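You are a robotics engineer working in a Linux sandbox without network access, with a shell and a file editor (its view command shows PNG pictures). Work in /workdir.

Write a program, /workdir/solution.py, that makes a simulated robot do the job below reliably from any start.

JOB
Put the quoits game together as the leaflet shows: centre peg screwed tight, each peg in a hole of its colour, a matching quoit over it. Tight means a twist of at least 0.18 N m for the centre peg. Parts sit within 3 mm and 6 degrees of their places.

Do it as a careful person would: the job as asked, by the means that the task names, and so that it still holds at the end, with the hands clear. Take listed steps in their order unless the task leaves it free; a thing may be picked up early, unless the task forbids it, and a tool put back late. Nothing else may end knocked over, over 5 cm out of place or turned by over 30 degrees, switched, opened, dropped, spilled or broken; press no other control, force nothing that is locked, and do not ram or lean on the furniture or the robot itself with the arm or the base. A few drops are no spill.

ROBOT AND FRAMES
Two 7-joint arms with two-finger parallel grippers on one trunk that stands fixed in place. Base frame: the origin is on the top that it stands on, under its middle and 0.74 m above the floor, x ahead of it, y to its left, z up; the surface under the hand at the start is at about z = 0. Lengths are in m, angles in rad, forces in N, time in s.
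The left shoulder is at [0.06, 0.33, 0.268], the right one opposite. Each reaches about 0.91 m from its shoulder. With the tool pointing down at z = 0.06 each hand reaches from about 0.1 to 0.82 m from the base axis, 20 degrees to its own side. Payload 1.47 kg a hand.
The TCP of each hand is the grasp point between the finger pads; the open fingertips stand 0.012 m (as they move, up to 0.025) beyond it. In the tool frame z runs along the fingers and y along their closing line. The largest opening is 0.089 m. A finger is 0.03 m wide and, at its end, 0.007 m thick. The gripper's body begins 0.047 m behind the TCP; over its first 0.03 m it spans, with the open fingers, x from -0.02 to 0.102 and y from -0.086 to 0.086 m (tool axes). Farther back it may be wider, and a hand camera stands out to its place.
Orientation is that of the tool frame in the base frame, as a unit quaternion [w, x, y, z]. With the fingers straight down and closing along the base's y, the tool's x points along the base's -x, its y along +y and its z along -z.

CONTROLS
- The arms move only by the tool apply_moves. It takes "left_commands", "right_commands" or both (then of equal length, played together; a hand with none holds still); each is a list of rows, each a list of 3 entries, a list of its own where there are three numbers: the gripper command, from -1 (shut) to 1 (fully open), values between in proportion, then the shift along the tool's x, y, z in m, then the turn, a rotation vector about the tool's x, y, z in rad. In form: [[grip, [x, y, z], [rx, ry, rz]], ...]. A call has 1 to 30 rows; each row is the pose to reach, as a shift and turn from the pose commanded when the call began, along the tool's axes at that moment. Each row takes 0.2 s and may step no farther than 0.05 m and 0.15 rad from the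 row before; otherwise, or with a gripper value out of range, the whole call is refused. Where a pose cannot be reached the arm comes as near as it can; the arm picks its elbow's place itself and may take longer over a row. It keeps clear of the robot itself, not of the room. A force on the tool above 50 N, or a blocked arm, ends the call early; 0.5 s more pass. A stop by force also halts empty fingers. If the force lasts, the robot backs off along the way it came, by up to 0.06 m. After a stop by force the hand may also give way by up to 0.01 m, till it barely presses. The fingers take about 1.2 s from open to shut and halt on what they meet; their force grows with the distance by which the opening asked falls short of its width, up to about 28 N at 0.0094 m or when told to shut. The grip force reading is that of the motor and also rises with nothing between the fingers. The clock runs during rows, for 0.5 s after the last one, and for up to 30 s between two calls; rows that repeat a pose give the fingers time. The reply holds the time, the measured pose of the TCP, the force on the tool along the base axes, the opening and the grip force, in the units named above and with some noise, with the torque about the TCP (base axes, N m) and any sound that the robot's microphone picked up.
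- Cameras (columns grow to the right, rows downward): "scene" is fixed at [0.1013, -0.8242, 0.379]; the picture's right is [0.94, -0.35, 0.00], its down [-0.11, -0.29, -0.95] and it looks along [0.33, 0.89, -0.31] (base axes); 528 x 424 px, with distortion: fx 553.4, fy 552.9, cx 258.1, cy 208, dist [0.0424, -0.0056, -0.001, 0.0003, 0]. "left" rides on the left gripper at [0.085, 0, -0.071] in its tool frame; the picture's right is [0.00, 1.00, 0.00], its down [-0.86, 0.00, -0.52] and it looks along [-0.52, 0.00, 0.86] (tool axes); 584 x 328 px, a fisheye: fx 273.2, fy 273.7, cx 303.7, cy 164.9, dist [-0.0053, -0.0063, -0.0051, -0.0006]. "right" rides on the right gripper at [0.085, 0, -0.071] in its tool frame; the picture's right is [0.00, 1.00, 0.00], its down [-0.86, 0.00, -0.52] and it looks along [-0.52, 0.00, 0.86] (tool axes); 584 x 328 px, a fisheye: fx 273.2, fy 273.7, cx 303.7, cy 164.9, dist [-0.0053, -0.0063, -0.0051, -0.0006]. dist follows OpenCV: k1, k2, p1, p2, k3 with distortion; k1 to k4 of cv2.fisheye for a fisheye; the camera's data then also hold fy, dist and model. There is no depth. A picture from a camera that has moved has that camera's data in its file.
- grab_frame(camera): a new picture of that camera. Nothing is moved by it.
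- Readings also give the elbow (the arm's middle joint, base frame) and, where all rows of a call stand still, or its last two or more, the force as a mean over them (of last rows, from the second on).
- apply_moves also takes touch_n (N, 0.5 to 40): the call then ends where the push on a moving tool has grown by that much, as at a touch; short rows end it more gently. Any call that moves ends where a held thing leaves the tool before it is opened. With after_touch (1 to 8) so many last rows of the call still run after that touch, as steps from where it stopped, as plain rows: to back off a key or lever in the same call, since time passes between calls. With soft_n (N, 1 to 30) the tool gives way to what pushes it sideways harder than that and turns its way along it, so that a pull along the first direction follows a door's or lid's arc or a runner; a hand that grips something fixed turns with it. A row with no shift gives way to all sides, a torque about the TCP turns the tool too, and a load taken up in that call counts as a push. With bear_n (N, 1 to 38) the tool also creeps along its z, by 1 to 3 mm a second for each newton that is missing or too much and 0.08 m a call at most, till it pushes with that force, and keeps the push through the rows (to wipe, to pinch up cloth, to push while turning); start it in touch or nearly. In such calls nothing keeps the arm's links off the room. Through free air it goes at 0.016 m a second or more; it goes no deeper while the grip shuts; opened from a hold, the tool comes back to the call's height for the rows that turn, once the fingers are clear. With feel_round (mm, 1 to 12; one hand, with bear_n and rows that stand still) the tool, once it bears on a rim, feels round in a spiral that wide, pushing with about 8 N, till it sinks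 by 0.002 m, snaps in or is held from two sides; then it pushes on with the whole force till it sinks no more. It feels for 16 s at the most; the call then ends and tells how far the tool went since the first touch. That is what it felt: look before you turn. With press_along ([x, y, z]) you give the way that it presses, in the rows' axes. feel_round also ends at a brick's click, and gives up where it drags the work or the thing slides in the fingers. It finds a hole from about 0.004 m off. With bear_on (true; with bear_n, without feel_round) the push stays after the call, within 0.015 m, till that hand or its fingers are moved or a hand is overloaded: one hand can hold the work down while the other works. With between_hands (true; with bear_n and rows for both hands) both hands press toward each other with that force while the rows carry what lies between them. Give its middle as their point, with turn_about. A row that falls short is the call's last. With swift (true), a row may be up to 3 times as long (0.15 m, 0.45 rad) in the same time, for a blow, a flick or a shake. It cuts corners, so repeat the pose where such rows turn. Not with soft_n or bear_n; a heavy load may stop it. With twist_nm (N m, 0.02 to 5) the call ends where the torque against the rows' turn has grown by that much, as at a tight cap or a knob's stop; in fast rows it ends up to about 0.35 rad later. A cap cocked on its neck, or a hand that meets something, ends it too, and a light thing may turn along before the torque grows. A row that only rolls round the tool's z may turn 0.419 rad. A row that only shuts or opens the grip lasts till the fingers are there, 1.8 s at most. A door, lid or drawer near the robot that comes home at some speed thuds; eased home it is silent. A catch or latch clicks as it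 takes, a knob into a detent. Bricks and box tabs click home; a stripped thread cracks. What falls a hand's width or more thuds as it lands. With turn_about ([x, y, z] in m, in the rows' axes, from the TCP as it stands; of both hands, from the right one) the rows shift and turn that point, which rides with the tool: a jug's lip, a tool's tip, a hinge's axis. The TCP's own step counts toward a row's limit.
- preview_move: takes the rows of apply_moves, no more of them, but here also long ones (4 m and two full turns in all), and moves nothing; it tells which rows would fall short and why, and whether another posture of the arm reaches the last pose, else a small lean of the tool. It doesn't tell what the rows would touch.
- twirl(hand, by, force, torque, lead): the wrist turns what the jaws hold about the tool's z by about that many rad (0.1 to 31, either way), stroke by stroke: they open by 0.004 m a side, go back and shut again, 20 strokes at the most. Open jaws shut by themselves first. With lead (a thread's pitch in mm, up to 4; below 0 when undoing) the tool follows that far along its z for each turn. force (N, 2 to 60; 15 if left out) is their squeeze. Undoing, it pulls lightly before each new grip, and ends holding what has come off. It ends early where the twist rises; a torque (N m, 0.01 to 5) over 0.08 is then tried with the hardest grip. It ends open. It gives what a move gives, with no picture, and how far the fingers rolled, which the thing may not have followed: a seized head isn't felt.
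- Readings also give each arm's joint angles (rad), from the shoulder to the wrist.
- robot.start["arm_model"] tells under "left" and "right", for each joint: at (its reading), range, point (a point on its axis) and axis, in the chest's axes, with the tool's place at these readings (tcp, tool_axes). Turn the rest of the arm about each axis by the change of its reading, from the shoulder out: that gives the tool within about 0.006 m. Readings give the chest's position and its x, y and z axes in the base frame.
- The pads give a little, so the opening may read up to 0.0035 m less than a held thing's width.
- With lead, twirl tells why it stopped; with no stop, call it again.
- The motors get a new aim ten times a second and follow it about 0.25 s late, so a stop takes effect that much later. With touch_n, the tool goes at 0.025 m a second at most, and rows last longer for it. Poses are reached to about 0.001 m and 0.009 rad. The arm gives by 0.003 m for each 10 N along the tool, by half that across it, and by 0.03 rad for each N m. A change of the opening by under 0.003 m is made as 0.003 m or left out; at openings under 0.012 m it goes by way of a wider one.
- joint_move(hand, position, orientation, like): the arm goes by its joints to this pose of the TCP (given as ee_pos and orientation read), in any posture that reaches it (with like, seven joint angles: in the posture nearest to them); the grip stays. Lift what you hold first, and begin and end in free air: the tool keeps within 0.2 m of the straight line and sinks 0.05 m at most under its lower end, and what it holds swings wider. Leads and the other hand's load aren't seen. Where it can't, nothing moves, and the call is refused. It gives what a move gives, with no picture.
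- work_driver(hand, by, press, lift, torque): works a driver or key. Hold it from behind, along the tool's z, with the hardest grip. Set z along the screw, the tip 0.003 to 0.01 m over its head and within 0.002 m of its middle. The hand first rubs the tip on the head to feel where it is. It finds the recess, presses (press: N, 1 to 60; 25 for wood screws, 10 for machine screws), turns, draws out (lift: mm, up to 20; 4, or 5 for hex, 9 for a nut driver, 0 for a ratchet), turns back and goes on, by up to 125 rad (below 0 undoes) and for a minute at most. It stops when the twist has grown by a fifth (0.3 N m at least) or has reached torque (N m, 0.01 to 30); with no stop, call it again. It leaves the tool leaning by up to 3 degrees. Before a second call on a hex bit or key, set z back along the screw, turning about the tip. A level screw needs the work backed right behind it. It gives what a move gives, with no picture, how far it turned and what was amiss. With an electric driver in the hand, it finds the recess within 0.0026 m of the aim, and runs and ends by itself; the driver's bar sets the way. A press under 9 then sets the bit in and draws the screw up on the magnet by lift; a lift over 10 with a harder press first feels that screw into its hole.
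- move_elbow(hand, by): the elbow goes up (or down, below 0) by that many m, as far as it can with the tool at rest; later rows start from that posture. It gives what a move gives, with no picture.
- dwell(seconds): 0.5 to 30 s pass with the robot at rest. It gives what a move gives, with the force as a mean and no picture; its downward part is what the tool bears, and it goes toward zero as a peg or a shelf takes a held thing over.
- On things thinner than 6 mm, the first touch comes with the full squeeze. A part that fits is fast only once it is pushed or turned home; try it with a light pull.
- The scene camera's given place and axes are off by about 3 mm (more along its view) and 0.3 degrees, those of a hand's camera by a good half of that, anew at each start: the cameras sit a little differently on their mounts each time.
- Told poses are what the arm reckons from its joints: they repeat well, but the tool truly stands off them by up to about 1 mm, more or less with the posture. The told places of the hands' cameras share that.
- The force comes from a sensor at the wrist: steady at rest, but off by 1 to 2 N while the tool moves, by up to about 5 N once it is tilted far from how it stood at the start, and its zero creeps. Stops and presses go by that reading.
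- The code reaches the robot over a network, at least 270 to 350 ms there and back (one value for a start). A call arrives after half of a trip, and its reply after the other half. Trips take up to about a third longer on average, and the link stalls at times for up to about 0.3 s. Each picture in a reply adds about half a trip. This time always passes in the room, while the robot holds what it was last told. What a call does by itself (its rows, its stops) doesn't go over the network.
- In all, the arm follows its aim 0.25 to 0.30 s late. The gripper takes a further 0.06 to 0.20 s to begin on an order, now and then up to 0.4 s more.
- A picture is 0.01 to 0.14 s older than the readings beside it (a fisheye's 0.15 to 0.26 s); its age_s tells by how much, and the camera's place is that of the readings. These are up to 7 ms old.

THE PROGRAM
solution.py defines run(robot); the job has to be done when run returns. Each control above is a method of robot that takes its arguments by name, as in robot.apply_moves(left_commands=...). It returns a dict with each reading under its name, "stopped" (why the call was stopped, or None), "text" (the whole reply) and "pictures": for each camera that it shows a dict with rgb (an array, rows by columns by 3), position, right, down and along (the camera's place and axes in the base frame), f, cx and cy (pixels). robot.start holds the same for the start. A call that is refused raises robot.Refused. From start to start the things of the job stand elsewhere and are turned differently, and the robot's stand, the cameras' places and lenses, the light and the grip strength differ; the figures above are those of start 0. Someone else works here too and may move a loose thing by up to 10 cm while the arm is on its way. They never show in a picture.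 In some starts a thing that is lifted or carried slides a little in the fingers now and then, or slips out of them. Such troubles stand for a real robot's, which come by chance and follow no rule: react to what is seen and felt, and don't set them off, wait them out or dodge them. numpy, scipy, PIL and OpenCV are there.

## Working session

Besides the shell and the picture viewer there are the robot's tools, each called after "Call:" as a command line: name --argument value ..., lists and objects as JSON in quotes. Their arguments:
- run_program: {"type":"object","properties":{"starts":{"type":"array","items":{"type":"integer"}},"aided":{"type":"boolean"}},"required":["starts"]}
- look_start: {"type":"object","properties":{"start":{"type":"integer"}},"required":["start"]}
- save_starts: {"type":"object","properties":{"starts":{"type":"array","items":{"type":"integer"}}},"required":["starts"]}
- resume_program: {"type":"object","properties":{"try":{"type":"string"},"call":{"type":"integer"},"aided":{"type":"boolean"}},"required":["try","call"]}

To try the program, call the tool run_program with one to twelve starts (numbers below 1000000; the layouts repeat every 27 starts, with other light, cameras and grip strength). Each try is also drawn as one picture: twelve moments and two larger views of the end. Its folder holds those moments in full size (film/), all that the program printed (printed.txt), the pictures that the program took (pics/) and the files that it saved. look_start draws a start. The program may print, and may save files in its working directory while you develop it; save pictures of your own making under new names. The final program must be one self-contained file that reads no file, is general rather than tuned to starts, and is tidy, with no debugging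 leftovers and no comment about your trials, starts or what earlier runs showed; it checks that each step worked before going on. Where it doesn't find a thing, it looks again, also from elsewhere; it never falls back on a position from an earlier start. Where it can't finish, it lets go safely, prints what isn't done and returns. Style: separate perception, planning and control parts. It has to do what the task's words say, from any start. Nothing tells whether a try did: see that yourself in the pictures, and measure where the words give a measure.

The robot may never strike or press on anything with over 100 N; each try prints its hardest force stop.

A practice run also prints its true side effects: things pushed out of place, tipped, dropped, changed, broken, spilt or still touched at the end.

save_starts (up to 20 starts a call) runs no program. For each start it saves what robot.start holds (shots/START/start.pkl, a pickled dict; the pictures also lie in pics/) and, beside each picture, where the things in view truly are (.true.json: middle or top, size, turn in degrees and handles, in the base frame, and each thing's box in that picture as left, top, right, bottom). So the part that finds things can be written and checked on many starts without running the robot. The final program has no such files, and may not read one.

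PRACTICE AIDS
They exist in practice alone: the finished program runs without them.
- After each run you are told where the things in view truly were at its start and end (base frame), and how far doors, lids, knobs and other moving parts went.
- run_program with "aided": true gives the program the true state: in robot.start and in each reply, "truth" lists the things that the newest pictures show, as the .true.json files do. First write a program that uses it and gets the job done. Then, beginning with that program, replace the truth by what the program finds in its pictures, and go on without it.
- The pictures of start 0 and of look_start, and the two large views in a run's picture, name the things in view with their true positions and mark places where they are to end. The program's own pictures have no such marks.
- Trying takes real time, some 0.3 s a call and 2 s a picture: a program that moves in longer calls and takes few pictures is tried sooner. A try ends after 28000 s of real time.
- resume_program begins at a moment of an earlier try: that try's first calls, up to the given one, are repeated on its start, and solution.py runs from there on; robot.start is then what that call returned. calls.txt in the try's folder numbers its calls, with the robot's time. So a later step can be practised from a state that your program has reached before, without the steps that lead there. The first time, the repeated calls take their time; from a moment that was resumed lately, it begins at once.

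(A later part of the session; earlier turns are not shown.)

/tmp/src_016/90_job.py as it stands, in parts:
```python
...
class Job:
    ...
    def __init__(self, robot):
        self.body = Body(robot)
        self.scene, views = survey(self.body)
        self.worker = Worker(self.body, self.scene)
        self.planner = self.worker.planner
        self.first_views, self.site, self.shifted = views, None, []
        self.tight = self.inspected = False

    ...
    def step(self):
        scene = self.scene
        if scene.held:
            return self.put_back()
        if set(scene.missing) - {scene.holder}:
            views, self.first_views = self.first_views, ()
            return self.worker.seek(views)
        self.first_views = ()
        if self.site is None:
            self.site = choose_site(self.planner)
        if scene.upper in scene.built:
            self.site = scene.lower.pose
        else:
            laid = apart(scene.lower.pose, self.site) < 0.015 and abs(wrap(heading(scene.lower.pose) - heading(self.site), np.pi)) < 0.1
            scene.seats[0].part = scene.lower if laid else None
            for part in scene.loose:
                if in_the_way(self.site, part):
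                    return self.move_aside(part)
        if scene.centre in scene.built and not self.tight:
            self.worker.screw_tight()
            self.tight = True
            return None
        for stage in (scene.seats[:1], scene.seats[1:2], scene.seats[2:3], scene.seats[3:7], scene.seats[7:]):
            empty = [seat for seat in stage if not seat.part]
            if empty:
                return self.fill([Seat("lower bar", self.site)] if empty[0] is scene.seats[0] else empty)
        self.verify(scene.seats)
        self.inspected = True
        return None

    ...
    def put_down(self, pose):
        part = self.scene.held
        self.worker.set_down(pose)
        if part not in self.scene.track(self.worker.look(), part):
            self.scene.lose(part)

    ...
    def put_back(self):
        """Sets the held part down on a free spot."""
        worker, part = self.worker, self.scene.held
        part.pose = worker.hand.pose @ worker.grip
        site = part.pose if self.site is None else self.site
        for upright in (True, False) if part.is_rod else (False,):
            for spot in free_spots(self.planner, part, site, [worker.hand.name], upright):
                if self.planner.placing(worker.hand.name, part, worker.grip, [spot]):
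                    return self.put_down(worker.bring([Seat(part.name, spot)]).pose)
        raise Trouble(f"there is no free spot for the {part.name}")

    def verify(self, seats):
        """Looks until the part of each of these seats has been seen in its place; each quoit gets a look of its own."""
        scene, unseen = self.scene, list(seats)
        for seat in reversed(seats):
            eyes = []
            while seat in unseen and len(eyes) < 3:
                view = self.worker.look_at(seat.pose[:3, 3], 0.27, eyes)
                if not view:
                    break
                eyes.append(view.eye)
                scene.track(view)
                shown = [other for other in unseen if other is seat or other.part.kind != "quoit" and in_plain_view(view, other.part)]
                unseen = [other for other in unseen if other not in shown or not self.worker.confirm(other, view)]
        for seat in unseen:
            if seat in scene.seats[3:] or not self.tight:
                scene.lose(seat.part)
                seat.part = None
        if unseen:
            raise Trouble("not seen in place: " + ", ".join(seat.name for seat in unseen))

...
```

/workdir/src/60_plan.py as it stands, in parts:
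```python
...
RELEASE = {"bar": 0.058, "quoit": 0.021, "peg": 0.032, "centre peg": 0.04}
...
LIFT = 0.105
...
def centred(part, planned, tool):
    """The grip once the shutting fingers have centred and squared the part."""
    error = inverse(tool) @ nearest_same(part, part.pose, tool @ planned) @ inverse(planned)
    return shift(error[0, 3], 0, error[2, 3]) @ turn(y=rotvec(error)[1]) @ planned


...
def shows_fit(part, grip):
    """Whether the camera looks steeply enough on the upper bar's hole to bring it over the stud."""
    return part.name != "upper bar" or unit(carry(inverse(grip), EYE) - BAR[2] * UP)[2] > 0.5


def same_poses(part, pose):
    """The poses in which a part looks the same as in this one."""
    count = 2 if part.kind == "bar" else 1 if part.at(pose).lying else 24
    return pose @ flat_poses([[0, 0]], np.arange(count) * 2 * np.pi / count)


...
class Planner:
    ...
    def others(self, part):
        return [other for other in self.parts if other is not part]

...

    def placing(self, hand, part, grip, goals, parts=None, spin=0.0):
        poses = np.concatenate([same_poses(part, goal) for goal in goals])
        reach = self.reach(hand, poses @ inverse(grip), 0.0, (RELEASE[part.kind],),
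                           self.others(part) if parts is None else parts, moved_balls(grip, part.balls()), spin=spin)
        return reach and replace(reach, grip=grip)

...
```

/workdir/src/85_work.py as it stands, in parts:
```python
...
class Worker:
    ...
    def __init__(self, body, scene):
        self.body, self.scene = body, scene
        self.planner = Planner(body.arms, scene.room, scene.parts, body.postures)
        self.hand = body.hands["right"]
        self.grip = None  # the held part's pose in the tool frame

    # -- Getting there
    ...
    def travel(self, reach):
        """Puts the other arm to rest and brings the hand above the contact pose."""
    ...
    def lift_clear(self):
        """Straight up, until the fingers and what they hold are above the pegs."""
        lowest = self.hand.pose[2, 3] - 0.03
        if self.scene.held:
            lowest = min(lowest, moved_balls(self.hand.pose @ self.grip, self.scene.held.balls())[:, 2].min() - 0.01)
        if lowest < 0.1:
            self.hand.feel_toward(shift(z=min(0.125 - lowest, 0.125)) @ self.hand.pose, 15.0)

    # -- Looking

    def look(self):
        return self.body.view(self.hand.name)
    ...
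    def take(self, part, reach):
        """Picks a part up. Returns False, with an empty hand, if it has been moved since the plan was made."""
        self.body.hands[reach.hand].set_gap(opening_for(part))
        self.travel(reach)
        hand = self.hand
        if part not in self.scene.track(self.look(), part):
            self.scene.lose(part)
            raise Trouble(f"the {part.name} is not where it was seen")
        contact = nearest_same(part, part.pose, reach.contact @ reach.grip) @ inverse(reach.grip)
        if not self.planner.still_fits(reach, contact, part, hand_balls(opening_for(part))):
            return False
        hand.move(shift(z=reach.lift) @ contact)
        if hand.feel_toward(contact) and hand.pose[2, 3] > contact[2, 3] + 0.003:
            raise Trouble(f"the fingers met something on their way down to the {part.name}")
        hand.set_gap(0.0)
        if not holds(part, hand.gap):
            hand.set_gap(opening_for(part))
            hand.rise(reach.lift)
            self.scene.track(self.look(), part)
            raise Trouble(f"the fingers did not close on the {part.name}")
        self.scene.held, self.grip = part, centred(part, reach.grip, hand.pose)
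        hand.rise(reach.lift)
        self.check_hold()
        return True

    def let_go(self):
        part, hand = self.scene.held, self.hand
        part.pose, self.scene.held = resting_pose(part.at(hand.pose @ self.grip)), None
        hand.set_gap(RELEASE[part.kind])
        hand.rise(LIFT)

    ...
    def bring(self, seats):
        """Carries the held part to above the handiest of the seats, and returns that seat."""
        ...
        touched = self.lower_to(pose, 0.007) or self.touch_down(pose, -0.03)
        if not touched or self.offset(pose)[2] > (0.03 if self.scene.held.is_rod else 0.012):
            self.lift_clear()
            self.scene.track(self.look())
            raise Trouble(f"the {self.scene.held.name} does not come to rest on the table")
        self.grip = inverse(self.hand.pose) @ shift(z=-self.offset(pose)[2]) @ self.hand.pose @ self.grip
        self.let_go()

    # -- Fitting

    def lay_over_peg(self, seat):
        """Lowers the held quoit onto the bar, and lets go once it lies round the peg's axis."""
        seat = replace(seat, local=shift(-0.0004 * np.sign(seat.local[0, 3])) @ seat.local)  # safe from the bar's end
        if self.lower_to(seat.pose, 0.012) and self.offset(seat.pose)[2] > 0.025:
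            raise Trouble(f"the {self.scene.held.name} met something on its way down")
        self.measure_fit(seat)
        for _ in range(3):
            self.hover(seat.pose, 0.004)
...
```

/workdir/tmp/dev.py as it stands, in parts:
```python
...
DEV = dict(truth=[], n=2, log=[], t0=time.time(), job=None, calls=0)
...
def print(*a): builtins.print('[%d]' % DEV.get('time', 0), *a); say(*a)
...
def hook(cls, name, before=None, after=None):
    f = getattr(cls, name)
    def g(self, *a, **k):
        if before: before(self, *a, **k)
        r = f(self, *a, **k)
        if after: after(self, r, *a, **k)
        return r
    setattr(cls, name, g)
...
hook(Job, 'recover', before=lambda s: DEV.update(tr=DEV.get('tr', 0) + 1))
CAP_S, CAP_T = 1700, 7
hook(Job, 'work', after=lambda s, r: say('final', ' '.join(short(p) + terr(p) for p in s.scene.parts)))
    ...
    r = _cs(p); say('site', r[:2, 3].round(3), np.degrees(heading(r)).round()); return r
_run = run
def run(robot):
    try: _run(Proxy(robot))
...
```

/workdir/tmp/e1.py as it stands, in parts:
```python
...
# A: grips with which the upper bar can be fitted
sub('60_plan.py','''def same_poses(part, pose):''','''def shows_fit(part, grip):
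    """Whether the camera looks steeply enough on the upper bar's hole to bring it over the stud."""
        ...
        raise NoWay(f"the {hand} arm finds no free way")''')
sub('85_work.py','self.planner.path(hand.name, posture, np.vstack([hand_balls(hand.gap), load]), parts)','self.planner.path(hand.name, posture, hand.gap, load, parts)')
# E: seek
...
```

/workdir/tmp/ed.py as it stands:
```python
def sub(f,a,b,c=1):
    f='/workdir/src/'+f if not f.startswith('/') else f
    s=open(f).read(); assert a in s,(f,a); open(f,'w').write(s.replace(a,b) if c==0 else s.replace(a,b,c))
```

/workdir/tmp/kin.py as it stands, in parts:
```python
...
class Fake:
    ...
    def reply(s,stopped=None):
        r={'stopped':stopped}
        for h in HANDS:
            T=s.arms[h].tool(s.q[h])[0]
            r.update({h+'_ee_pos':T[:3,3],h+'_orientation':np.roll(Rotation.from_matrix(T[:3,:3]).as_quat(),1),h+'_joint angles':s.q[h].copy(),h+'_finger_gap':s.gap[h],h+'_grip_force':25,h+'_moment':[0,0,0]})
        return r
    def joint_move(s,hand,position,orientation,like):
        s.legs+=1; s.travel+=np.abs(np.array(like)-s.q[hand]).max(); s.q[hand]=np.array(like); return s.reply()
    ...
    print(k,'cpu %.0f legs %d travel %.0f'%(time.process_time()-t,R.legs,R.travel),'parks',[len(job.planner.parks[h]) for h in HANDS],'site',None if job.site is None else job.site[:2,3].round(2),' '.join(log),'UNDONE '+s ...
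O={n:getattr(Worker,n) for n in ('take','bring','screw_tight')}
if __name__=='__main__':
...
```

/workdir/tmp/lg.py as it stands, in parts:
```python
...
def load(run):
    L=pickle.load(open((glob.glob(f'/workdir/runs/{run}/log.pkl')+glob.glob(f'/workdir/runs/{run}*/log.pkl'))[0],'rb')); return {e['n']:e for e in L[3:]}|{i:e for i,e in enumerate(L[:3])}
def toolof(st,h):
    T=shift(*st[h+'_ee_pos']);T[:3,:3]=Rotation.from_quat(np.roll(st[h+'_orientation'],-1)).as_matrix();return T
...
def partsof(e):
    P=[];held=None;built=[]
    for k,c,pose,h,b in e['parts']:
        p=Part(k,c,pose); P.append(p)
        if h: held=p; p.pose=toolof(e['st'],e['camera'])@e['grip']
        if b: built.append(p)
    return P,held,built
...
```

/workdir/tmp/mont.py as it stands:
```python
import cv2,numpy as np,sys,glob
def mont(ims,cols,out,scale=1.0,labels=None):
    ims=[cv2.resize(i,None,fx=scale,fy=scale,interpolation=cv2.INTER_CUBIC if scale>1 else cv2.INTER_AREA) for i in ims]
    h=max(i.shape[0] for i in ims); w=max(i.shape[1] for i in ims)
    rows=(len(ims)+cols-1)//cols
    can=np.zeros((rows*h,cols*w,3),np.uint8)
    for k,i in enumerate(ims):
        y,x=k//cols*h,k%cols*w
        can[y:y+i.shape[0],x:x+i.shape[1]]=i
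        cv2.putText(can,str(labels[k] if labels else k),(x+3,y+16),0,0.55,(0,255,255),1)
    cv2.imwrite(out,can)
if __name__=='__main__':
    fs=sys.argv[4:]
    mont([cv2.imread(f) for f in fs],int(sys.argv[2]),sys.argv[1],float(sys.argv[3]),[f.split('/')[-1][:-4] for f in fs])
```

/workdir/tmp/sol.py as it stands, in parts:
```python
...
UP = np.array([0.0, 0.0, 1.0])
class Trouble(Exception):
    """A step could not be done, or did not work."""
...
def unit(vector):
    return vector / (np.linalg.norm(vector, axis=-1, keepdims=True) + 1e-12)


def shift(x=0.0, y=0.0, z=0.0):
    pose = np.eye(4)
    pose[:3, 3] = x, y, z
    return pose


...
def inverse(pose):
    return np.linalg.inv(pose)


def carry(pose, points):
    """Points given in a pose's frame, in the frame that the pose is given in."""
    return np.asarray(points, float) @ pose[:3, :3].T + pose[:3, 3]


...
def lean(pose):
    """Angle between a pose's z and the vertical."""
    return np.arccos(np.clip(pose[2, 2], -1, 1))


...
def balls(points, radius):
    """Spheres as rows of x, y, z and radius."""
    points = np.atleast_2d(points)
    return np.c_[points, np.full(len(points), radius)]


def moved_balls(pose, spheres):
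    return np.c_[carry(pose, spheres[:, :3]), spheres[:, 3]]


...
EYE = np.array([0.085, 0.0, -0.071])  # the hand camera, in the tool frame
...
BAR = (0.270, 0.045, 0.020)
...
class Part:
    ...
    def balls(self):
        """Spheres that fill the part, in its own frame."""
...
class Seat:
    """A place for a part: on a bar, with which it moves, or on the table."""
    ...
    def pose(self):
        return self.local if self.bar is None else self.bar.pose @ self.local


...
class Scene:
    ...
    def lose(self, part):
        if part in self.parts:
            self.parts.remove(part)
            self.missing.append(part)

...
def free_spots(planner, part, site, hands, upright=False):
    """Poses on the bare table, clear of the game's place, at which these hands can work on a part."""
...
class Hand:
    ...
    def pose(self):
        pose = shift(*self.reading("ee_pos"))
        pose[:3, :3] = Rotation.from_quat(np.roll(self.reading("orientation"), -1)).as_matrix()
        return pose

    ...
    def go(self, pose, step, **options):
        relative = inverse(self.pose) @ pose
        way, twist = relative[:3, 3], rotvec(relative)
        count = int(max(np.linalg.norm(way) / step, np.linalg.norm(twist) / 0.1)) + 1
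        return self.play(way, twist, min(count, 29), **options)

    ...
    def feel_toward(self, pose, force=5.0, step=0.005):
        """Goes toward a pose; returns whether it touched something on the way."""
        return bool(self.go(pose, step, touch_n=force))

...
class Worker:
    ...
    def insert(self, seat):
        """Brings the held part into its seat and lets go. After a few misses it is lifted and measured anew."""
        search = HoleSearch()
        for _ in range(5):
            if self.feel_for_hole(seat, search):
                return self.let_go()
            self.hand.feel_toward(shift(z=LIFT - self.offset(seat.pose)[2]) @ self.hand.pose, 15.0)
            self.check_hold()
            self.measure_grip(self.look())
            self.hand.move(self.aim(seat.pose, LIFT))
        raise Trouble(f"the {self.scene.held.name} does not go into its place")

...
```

```bash
cd /workdir/tmp; cat > q2.py <<'E'
from lg import *
for run in sorted(sum([glob.glob(f'/workdir/runs/{a}*/log.pkl') for a in sys.argv[1:]],[])):
    name=run.split('/')[-2]; L=load(name); out={}
    for n in sorted(L)[3:]:
        e=L[n]; P,held,built=partsof(e)
        if held and held.kind!='quoit':
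            eye=carry(inverse(e['grip']),EYE)-BAR[2]*UP
            out.setdefault(held.name,[]).append(np.degrees(np.arcsin(unit(eye)[2])) if held.kind=='bar' else np.degrees(np.pi-lean(toolof(e['st'],e['camera']))))
    print(name,{k:(len(v),round(v[0]),round(v[-1])) for k,v in out.items()})
E
python3 q2.py 013 014 016
```

```text
013_start16 {'upper bar': (4, 35, 35), 'lower bar': (1, 87, 87), 'centre peg': (3, 47, 2), 'blue peg': (4, 0, 19), 'red peg': (31, 18, 4)}
013_start2 {'lower bar': (1, 62, 62)}
013_start21 {'upper bar': (2, 62, 62), 'centre peg': (3, 46, 0), 'blue peg': (4, 0, 1), 'red peg': (4, 0, 1)}
013_start9 {'lower bar': (1, 62, 62), 'upper bar': (2, 80, 80)}
014_start16 {'upper bar': (3, 62, 30), 'lower bar': (2, 87, 62), 'centre peg': (4, 46, 0), 'blue peg': (4, 0, 18), 'red peg': (5, 18, 18)}
014_start2 {'lower bar': (1, 62, 62), 'upper bar': (2, 63, 63), 'centre peg': (3, 46, 0), 'blue peg': (4, 0, 1), 'red peg': (4, 0, 0)}
014_start21 {'upper bar': (3, 62, 62), 'centre peg': (3, 46, 0), 'blue peg': (5, 0, 0), 'red peg': (5, 0, 0)}
014_start9 {'lower bar': (1, 62, 62), 'upper bar': (2, 35, 36), 'centre peg': (3, 46, 0), 'red peg': (4, 0, 0), 'blue peg': (4, 0, 0)}
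016_start27 {'lower bar': (1, 62, 62), 'upper bar': (2, 79, 79), 'centre peg': (3, 56, 1), 'blue peg': (6, 0, 18), 'red peg': (4, 0, 18)}
016_start28 {'lower bar': (1, 62, 62), 'upper bar': (1, 14, 14)}
016_start30 {'lower bar': (1, 87, 87), 'upper bar': (2, 35, 37), 'centre peg': (3, 46, 0), 'blue peg': (4, 0, 0), 'red peg': (4, 0, 0)}
016_start31 {'lower bar': (1, 62, 62), 'upper bar': (2, 62, 63), 'centre peg': (4, 35, 0), 'blue peg': (4, 0, 1), 'red peg': (4, 0, 0)}
016_start32 {'lower bar': (1, 63, 63), 'upper bar': (2, 35, 35), 'centre peg': (3, 46, 0), 'blue peg': (11, 0, 0), 'red peg': (4, 0, 0)}
016_start35 {'lower bar': (1, 62, 62), 'upper bar': (2, 62, 63), 'centre peg': (3, 56, 0), 'blue peg': (11, 0, 1), 'red peg': (4, 0, 0)}
016_start37 {'lower bar': (1, 62, 62), 'upper bar': (2, 34, 34), 'centre peg': (5, 46, 0), 'red peg': (7, 0, 0), 'blue peg': (4, 0, 1)}
016_start38 {'lower bar': (1, 62, 62), 'upper bar': (2, 62, 62), 'centre peg': (3, 46, 0), 'red peg': (4, 0, 0), 'blue peg': (4, 0, 0)}
016_start40 {'lower bar': (1, 35, 35), 'upper bar': (27, 14, 12), 'centre peg': (4, 36, 0), 'blue peg': (6, 0, 0), 'red peg': (4, 0, 0)}
016_start41 {'lower bar': (1, 62, 62), 'upper bar': (2, 76, 76), 'centre peg': (4, 36, 0), 'blue peg': (4, 0, 0), 'red peg': (5, 0, 0)}
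016_start42 {'lower bar': (1, 16, 16), 'upper bar': (2, 80, 81), 'centre peg': (3, 46, 0), 'blue peg': (4, 18, 18), 'red peg': (4, 18, 18)}
016_start43 {'upper bar': (3, 63, 30), 'lower bar': (1, 87, 87), 'centre peg': (3, 46, 0), 'blue peg': (5, 0, 18), 'red peg': (4, 18, 18)}
```

```bash
cd /workdir/tmp; cat > e2.py <<'E'
from ed import sub
sub('60_plan.py','- BAR[2] * UP)[2] > 0.5','- BAR[2] * UP)[2] > 0.48')
sub('60_plan.py','''    def placing(self, hand, part, grip, goals, parts=None, spin=0.0):
        poses = np.concatenate([same_poses(part, goal) for goal in goals])
        reach = self.reach(hand, poses @ inverse(grip), 0.0, (RELEASE[part.kind],),
                           self.others(part) if parts is None else parts, moved_balls(grip, part.balls()), spin=spin)''',
'''    def placing(self, hand, part, grip, goals, parts=None, spin=0.0, lift=LIFT):
        poses = np.concatenate([same_poses(part, goal) for goal in goals])
        reach = self.reach(hand, poses @ inverse(grip), 0.0, (RELEASE[part.kind],),
                           self.others(part) if parts is None else parts, moved_balls(grip, part.balls()), (lift,), spin)''')
sub('85_work.py','''        self.grip = None  # the held part's pose in the tool frame
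''','''        self.grip = self.first_grip = None  # the held part's pose in the tool frame: now, and when it was taken
''')
sub('85_work.py','''        self.scene.held, self.grip = part, centred(part, reach.grip, hand.pose)
''','''        self.scene.held = part
        self.grip = self.first_grip = centred(part, reach.grip, hand.pose)
''')
sub('85_work.py','''    # -- Fitting
''','''    def give_up_hold(self):
        """Lowers the held part right where it is until it touches something, and lets go."""
        part = self.scene.held
        self.hand.feel_toward(shift(z=-self.hand.pose[2, 3]) @ self.hand.pose, 4.0)
        self.let_go()
        self.scene.lose(part)

    # -- Fitting
''')
sub('90_job.py','''        """Sets the held part down on a free spot."""
        worker, part = self.worker, self.scene.held
        part.pose = worker.hand.pose @ worker.grip
        site = part.pose if self.site is None else self.site
        for upright in (True, False) if part.is_rod else (False,):
            for spot in free_spots(self.planner, part, site, [worker.hand.name], upright):
                if self.planner.placing(worker.hand.name, part, worker.grip, [spot]):
                    return self.put_down(worker.bring([Seat(part.name, spot)]).pose)
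        raise Trouble(f"there is no free spot for the {part.name}")
''','''        """Sets the held part down on a free spot. If it has swung round in the fingers, the table turns it back."""
        worker, part = self.worker, self.scene.held
        part.pose = worker.hand.pose @ worker.grip
        self.put_backs += 1
        for grip, lift in ((worker.grip, LIFT), (worker.first_grip, 0.17)) if self.put_backs < 4 else ():
            for upright in (True, False) if part.is_rod else (False,):
                for spot in free_spots(self.planner, part, self.site, [worker.hand.name], upright):
                    reach = self.planner.placing(worker.hand.name, part, grip, [spot], lift=lift)
                    if reach:
                        worker.travel(reach)
                        worker.grip = grip
                        return self.put_down(spot)
        return worker.give_up_hold()
''')
sub('90_job.py','''            return self.put_back()
        if set(scene.missing)''','''            return self.put_back()
        self.put_backs = 0
        if set(scene.missing)''')
sub('90_job.py','''self.first_views, self.site, self.shifted = views, None, []''','''self.first_views, self.site, self.shifted, self.put_backs = views, None, [], 0''')
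sub('90_job.py','self.verify(scene.seats)','self.verify(scene.seats[3:])')
sub('90_job.py','''            if seat in scene.seats[3:] or not self.tight:
                scene.lose(seat.part)
                seat.part = None
''','''            scene.lose(seat.part)
            seat.part = None
''')
sub('90_job.py','''        try:
            if self.scene.held:
                self.put_back()
        except Trouble:
            if self.scene.held:
                worker.hand.feel_toward(shift(z=-worker.hand.pose[2, 3]) @ worker.hand.pose, 3.0)
                worker.let_go()
''','''        while self.scene.held:
            with suppress(Trouble):
                self.put_back()
''')
E
python3 e2.py; cd ..; ./build.sh; cat >> tmp/kin.py <<'E'
E
python3 - <<'E'
import re
s=open('/workdir/tmp/kin.py').read()
s=s.replace("    def joint_move(s,hand","    def dwell(s,seconds): return s.reply()\n    def joint_move(s,hand")
s=s.replace("O={n:getattr","""_fp=sol.find_path
STAT={}
def fp(space,*a):
    t=time.process_time(); r=_fp(space,*a); k=(type(space).__name__,bool(r)); c=STAT.setdefault(k,[0,0]); c[0]+=1; c[1]+=time.process_time()-t; return r
sol.find_path=fp
O={n:getattr""")
s+="    print(STAT)\n"
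open('/workdir/tmp/kin.py','w').write(s)
E
(python3 tmp/kin.py $(seq 0 13) > tmp/k1.txt 2>&1 &  python3 tmp/kin.py $(seq 14 26) > tmp/k2.txt 2>&1; wait); cut -c1-230 tmp/k1.txt tmp/k2.txt
```

```text
0 cpu 33 legs 76 travel 66 parks [78, 78] site [ 0.52 -0.4 ] lb:r0* ub:r0 cp:r35* cp:r0 bp:r0 rp:r0 rp:r18 bp:r18 rq:r50 bq:r50 rq:r50 bq:r50 ok
1 cpu 25 legs 53 travel 50 parks [78, 78] site [0.5  0.57] lb:l0* ub:l22 cp:l45* cp:l0 bp:l0 rp:l0 rp:l0 bp:l0 bq:l50 rq:l50 rq:l50 bq:l50 ok
2 cpu 22 legs 77 travel 74 parks [78, 25] site [0.27 0.02] lb:r0* ub:l0 cp:r45* cp:l0 bp:l0 rp:l0 bp:l0 rp:l0 bq:r50 rq:r50 rq:r50 bq:l50 ok
3 cpu 37 legs 68 travel 66 parks [78, 78] site [0.22 0.05] ub:l0* lb:l0* ub:r0 cp:r45* cp:l0 rp:l0 bp:l0 rp:r0 bp:r0 rq:r50 bq:r50 rq:r50 bq:r50 ok
4 cpu 31 legs 76 travel 68 parks [78, 78] site [ 0.35 -0.07] lb:l0* ub:r0 cp:l35* cp:l45* cp:l0 rp:l0 bp:l0 bp:r0 rp:l0 bq:r50 rq:r50 bq:r50 rq:l50 ok
5 cpu 30 legs 52 travel 51 parks [78, 25] site [0.52 0.6 ] lb:l0* ub:l0 cp:l45* cp:l0 bp:l0 rp:l0 rp:l0 bp:l0 rq:l50 bq:l50 bq:l50 rq:l50 ok
6 cpu 26 legs 61 travel 53 parks [78, 78] site [ 0.42 -0.03] lb:r0* ub:l22 cp:l45* cp:l0 bp:l0 rp:l0 bp:l0 rp:l0 rq:l50 bq:l50 bq:r50 rq:r50 ok
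7 cpu 28 legs 58 travel 53 parks [78, 78] site [0.42 0.67] lb:l22* ub:l22 cp:l45* cp:l0 bp:l0 rp:l0 rp:l18 bp:l18 bq:l50 rq:l50 rq:l50 bq:l50 ok
8 cpu 22 legs 78 travel 63 parks [25, 78] site [0.3  0.12] lb:r0* ub:l22 cp:l35* cp:l0 bp:r0 bp:r0 rp:l0 rp:r0 rq:r50 bq:r50 rq:r50 bq:r50 ok
9 cpu 26 legs 59 travel 53 parks [78, 25] site [ 0.32 -0.02] lb:l0* ub:l22 cp:l45* cp:l0 rp:l0 bp:l0 rp:l0 bp:l0 bq:l50 rq:l50 bq:r50 rq:r50 ok
10 cpu 34 legs 87 travel 86 parks [78, 21] site [ 0.22 -0.03] lb:r0* ub:l22 cp:l45* cp:l0 bp:l0 rp:l0 rp:l0 bp:l0 rq:r50 bq:r50 bq:l50 rq:l50 ok
11 cpu 17 legs 68 travel 55 parks [9, 78] site [ 0.55 -0.15] lb:r0* ub:l0 cp:r45* cp:r0 bp:r0 bp:r0 rp:l0 rp:r0 rq:l50 bq:l50 rq:r50 bq:r50 ok
12 cpu 27 legs 74 travel 60 parks [78, 23] site [ 0.27 -0.  ] rq:r50* lb:r0* ub:l22 cp:l45* cp:l0 bp:l0 rp:l0 bp:l0 rp:l0 bq:l50 bq:l50 rq:r50 rq:l50 ok
13 cpu 33 legs 64 travel 66 parks [61, 61] site [0.45 0.65] lb:l22* ub:l22 cp:l35* cp:l45* cp:l0 bp:l0 rp:l0 rp:l0 bp:l0 rq:l50 bq:l50 rq:l50 bq:l50 ok
{('Space', True): [356, 14.778654545999919], ('CarryingSpace', True): [170, 8.63742902900028], ('CarryingSpace', False): [2, 1.4651966870000308]}
14 cpu 31 legs 55 travel 52 parks [78, 78] site [0.12 0.77] lb:l0* ub:l40 cp:l55* cp:l0 bp:l0 rp:l0 rp:l0 bp:l0 bq:l50 bq:l50 rq:l50 rq:l50 ok
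15 cpu 38 legs 73 travel 72 parks [58, 58] site [0.37 0.62] lb:l22* ub:l22 cp:r0* cp:l0 bp:l18 rp:l18 rp:l18 bp:l18 rq:l50 rq:l50 bq:l50 bq:l50 ok
16 cpu 28 legs 68 travel 57 parks [53, 78] site [0.35 0.15] ub:r22* lb:r22* ub:r22 cp:l45* cp:l0 bp:r0 rp:r18 bp:r18 rp:r18 bq:l50 rq:l50 bq:l50 rq:l50 ok
17 cpu 32 legs 73 travel 65 parks [78, 25] site [ 0.27 -0.17] lb:l0* ub:l22 cp:l35* cp:l0 bp:l0 rp:l0 bp:l0 rp:l0 rq:l50 bq:l50 rq:l50 bq:r50 ok
18 cpu 21 legs 58 travel 41 parks [78, 25] site [0.47 0.22] lb:r0* ub:l0 cp:l45* cp:l0 bp:l0 rp:l0 rp:l0 bp:l0 rq:r50 bq:l50 rq:r50 bq:r50 ok
19 cpu 26 legs 61 travel 51 parks [78, 78] site [0.4  0.08] lb:l0* ub:l0 cp:l45* cp:l0 rp:l0 rp:l0 bp:l0 bp:r0 rq:r50 bq:r50 rq:r50 bq:r50 ok
20 cpu 22 legs 59 travel 58 parks [78, 23] site [0.45 0.25] lb:r0* ub:l0 cp:l0* cp:l0 rp:l0 bp:l0 rp:l0 bp:l0 rq:r50 bq:l50 bq:l50 rq:l50 ok
21 cpu 28 legs 73 travel 72 parks [78, 78] site [0.3  0.02] rq:r50* ub:r0 cp:l45* cp:l0 bp:l0 bp:r0 rp:l0 rp:l0 rq:r50 bq:r50 rq:r50 bq:l50 ok
22 cpu 34 legs 82 travel 66 parks [78, 78] site [ 0.32 -0.05] rq:l50* lb:l22* ub:l22 cp:r45* cp:r0 bp:l0 rp:l0 rp:l0 bp:l0 rq:l50 bq:l50 bq:r50 rq:l50 ok
23 cpu 37 legs 62 travel 55 parks [78, 78] site [0.35 0.02] bq:r50* lb:r0* ub:l22 cp:l0* cp:l0 bp:l0 rp:l0 rp:l0 bp:l0 rq:l50 bq:l50 bq:l50 rq:r50 ok
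24 cpu 25 legs 56 travel 53 parks [78, 25] site [ 0.27 -0.  ] lb:r0* ub:l0 cp:l45* cp:l0 rp:l0 bp:l0 rp:l0 bp:l0 bq:r50 rq:r50 rq:r50 bq:l50 ok
25 cpu 32 legs 74 travel 62 parks [78, 78] site [ 0.32 -0.03] rq:r50* lb:r0* ub:l0 cp:r45* cp:r0 bp:r0 rp:r0 rp:r18 bp:l0 bq:l50 rq:l50 bq:l50 rq:l50 ok
26 cpu 37 legs 76 travel 61 parks [78, 78] site [0.3  0.07] lb:r0* ub:l22 cp:r45* cp:r0 bp:l0 rp:l0 rp:l0 bp:l0 bq:l50 rq:l50 bq:r50 rq:r50 ok
{('Space', True): [328, 8.135446166999651], ('CarryingSpace', True): [160, 6.577224113999694]}
```

```bash
cd /workdir/tmp; cat > e3.py <<'E'
from ed import sub
sub('90_job.py','''        while self.scene.held:
            with suppress(Trouble):
                self.put_back()
''','''        for _ in range(5):
            with suppress(Trouble):
                if self.scene.held:
                    self.put_back()
''')
sub('/workdir/tmp/dev.py',"CAP_S, CAP_T = 1700, 7","CAP_S, CAP_T = 2200, 10")
sub('/workdir/tmp/dev.py',"""_run = run
""","""def judge(job, r):
    out = []
    for seat in job.scene.seats[7:]:
        for e in reversed(DEV['log']):
            near = [t for t in e['truth'] if np.hypot(*(np.array(t['centre'][:2]) - seat.pose[:2, 3])) < .02 and 'holder' not in t['name']]
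            q = [t for t in near if t['name'] == seat.name]; p = [t for t in near if t['name'] == seat.name.replace('quoit', 'peg')]
            if q and p: out.append('%.1f/z%d,%d/t%d,%d' % (1000 * np.hypot(*np.subtract(q[0]['centre'], p[0]['centre'])[:2]), round(1000 * q[0]['centre'][2]), round(1000 * p[0]['centre'][2]), q[0]['tilt'], p[0]['tilt'])); break
        else: out.append('?')
    print('JUDGE', ' '.join(o.replace('/z27,53/t0,0', '') for o in out), 'twist', DEV.get('twist'))
hook(Job, 'work', after=judge)
hook(Worker, 'tighten', after=lambda s, r: DEV.update(twist=round(r, 2)))
_run = run
""")
E
python3 e3.py; cd ..; ./build.sh dev; python3 -c "import solution"
```

```text
(no output)
```

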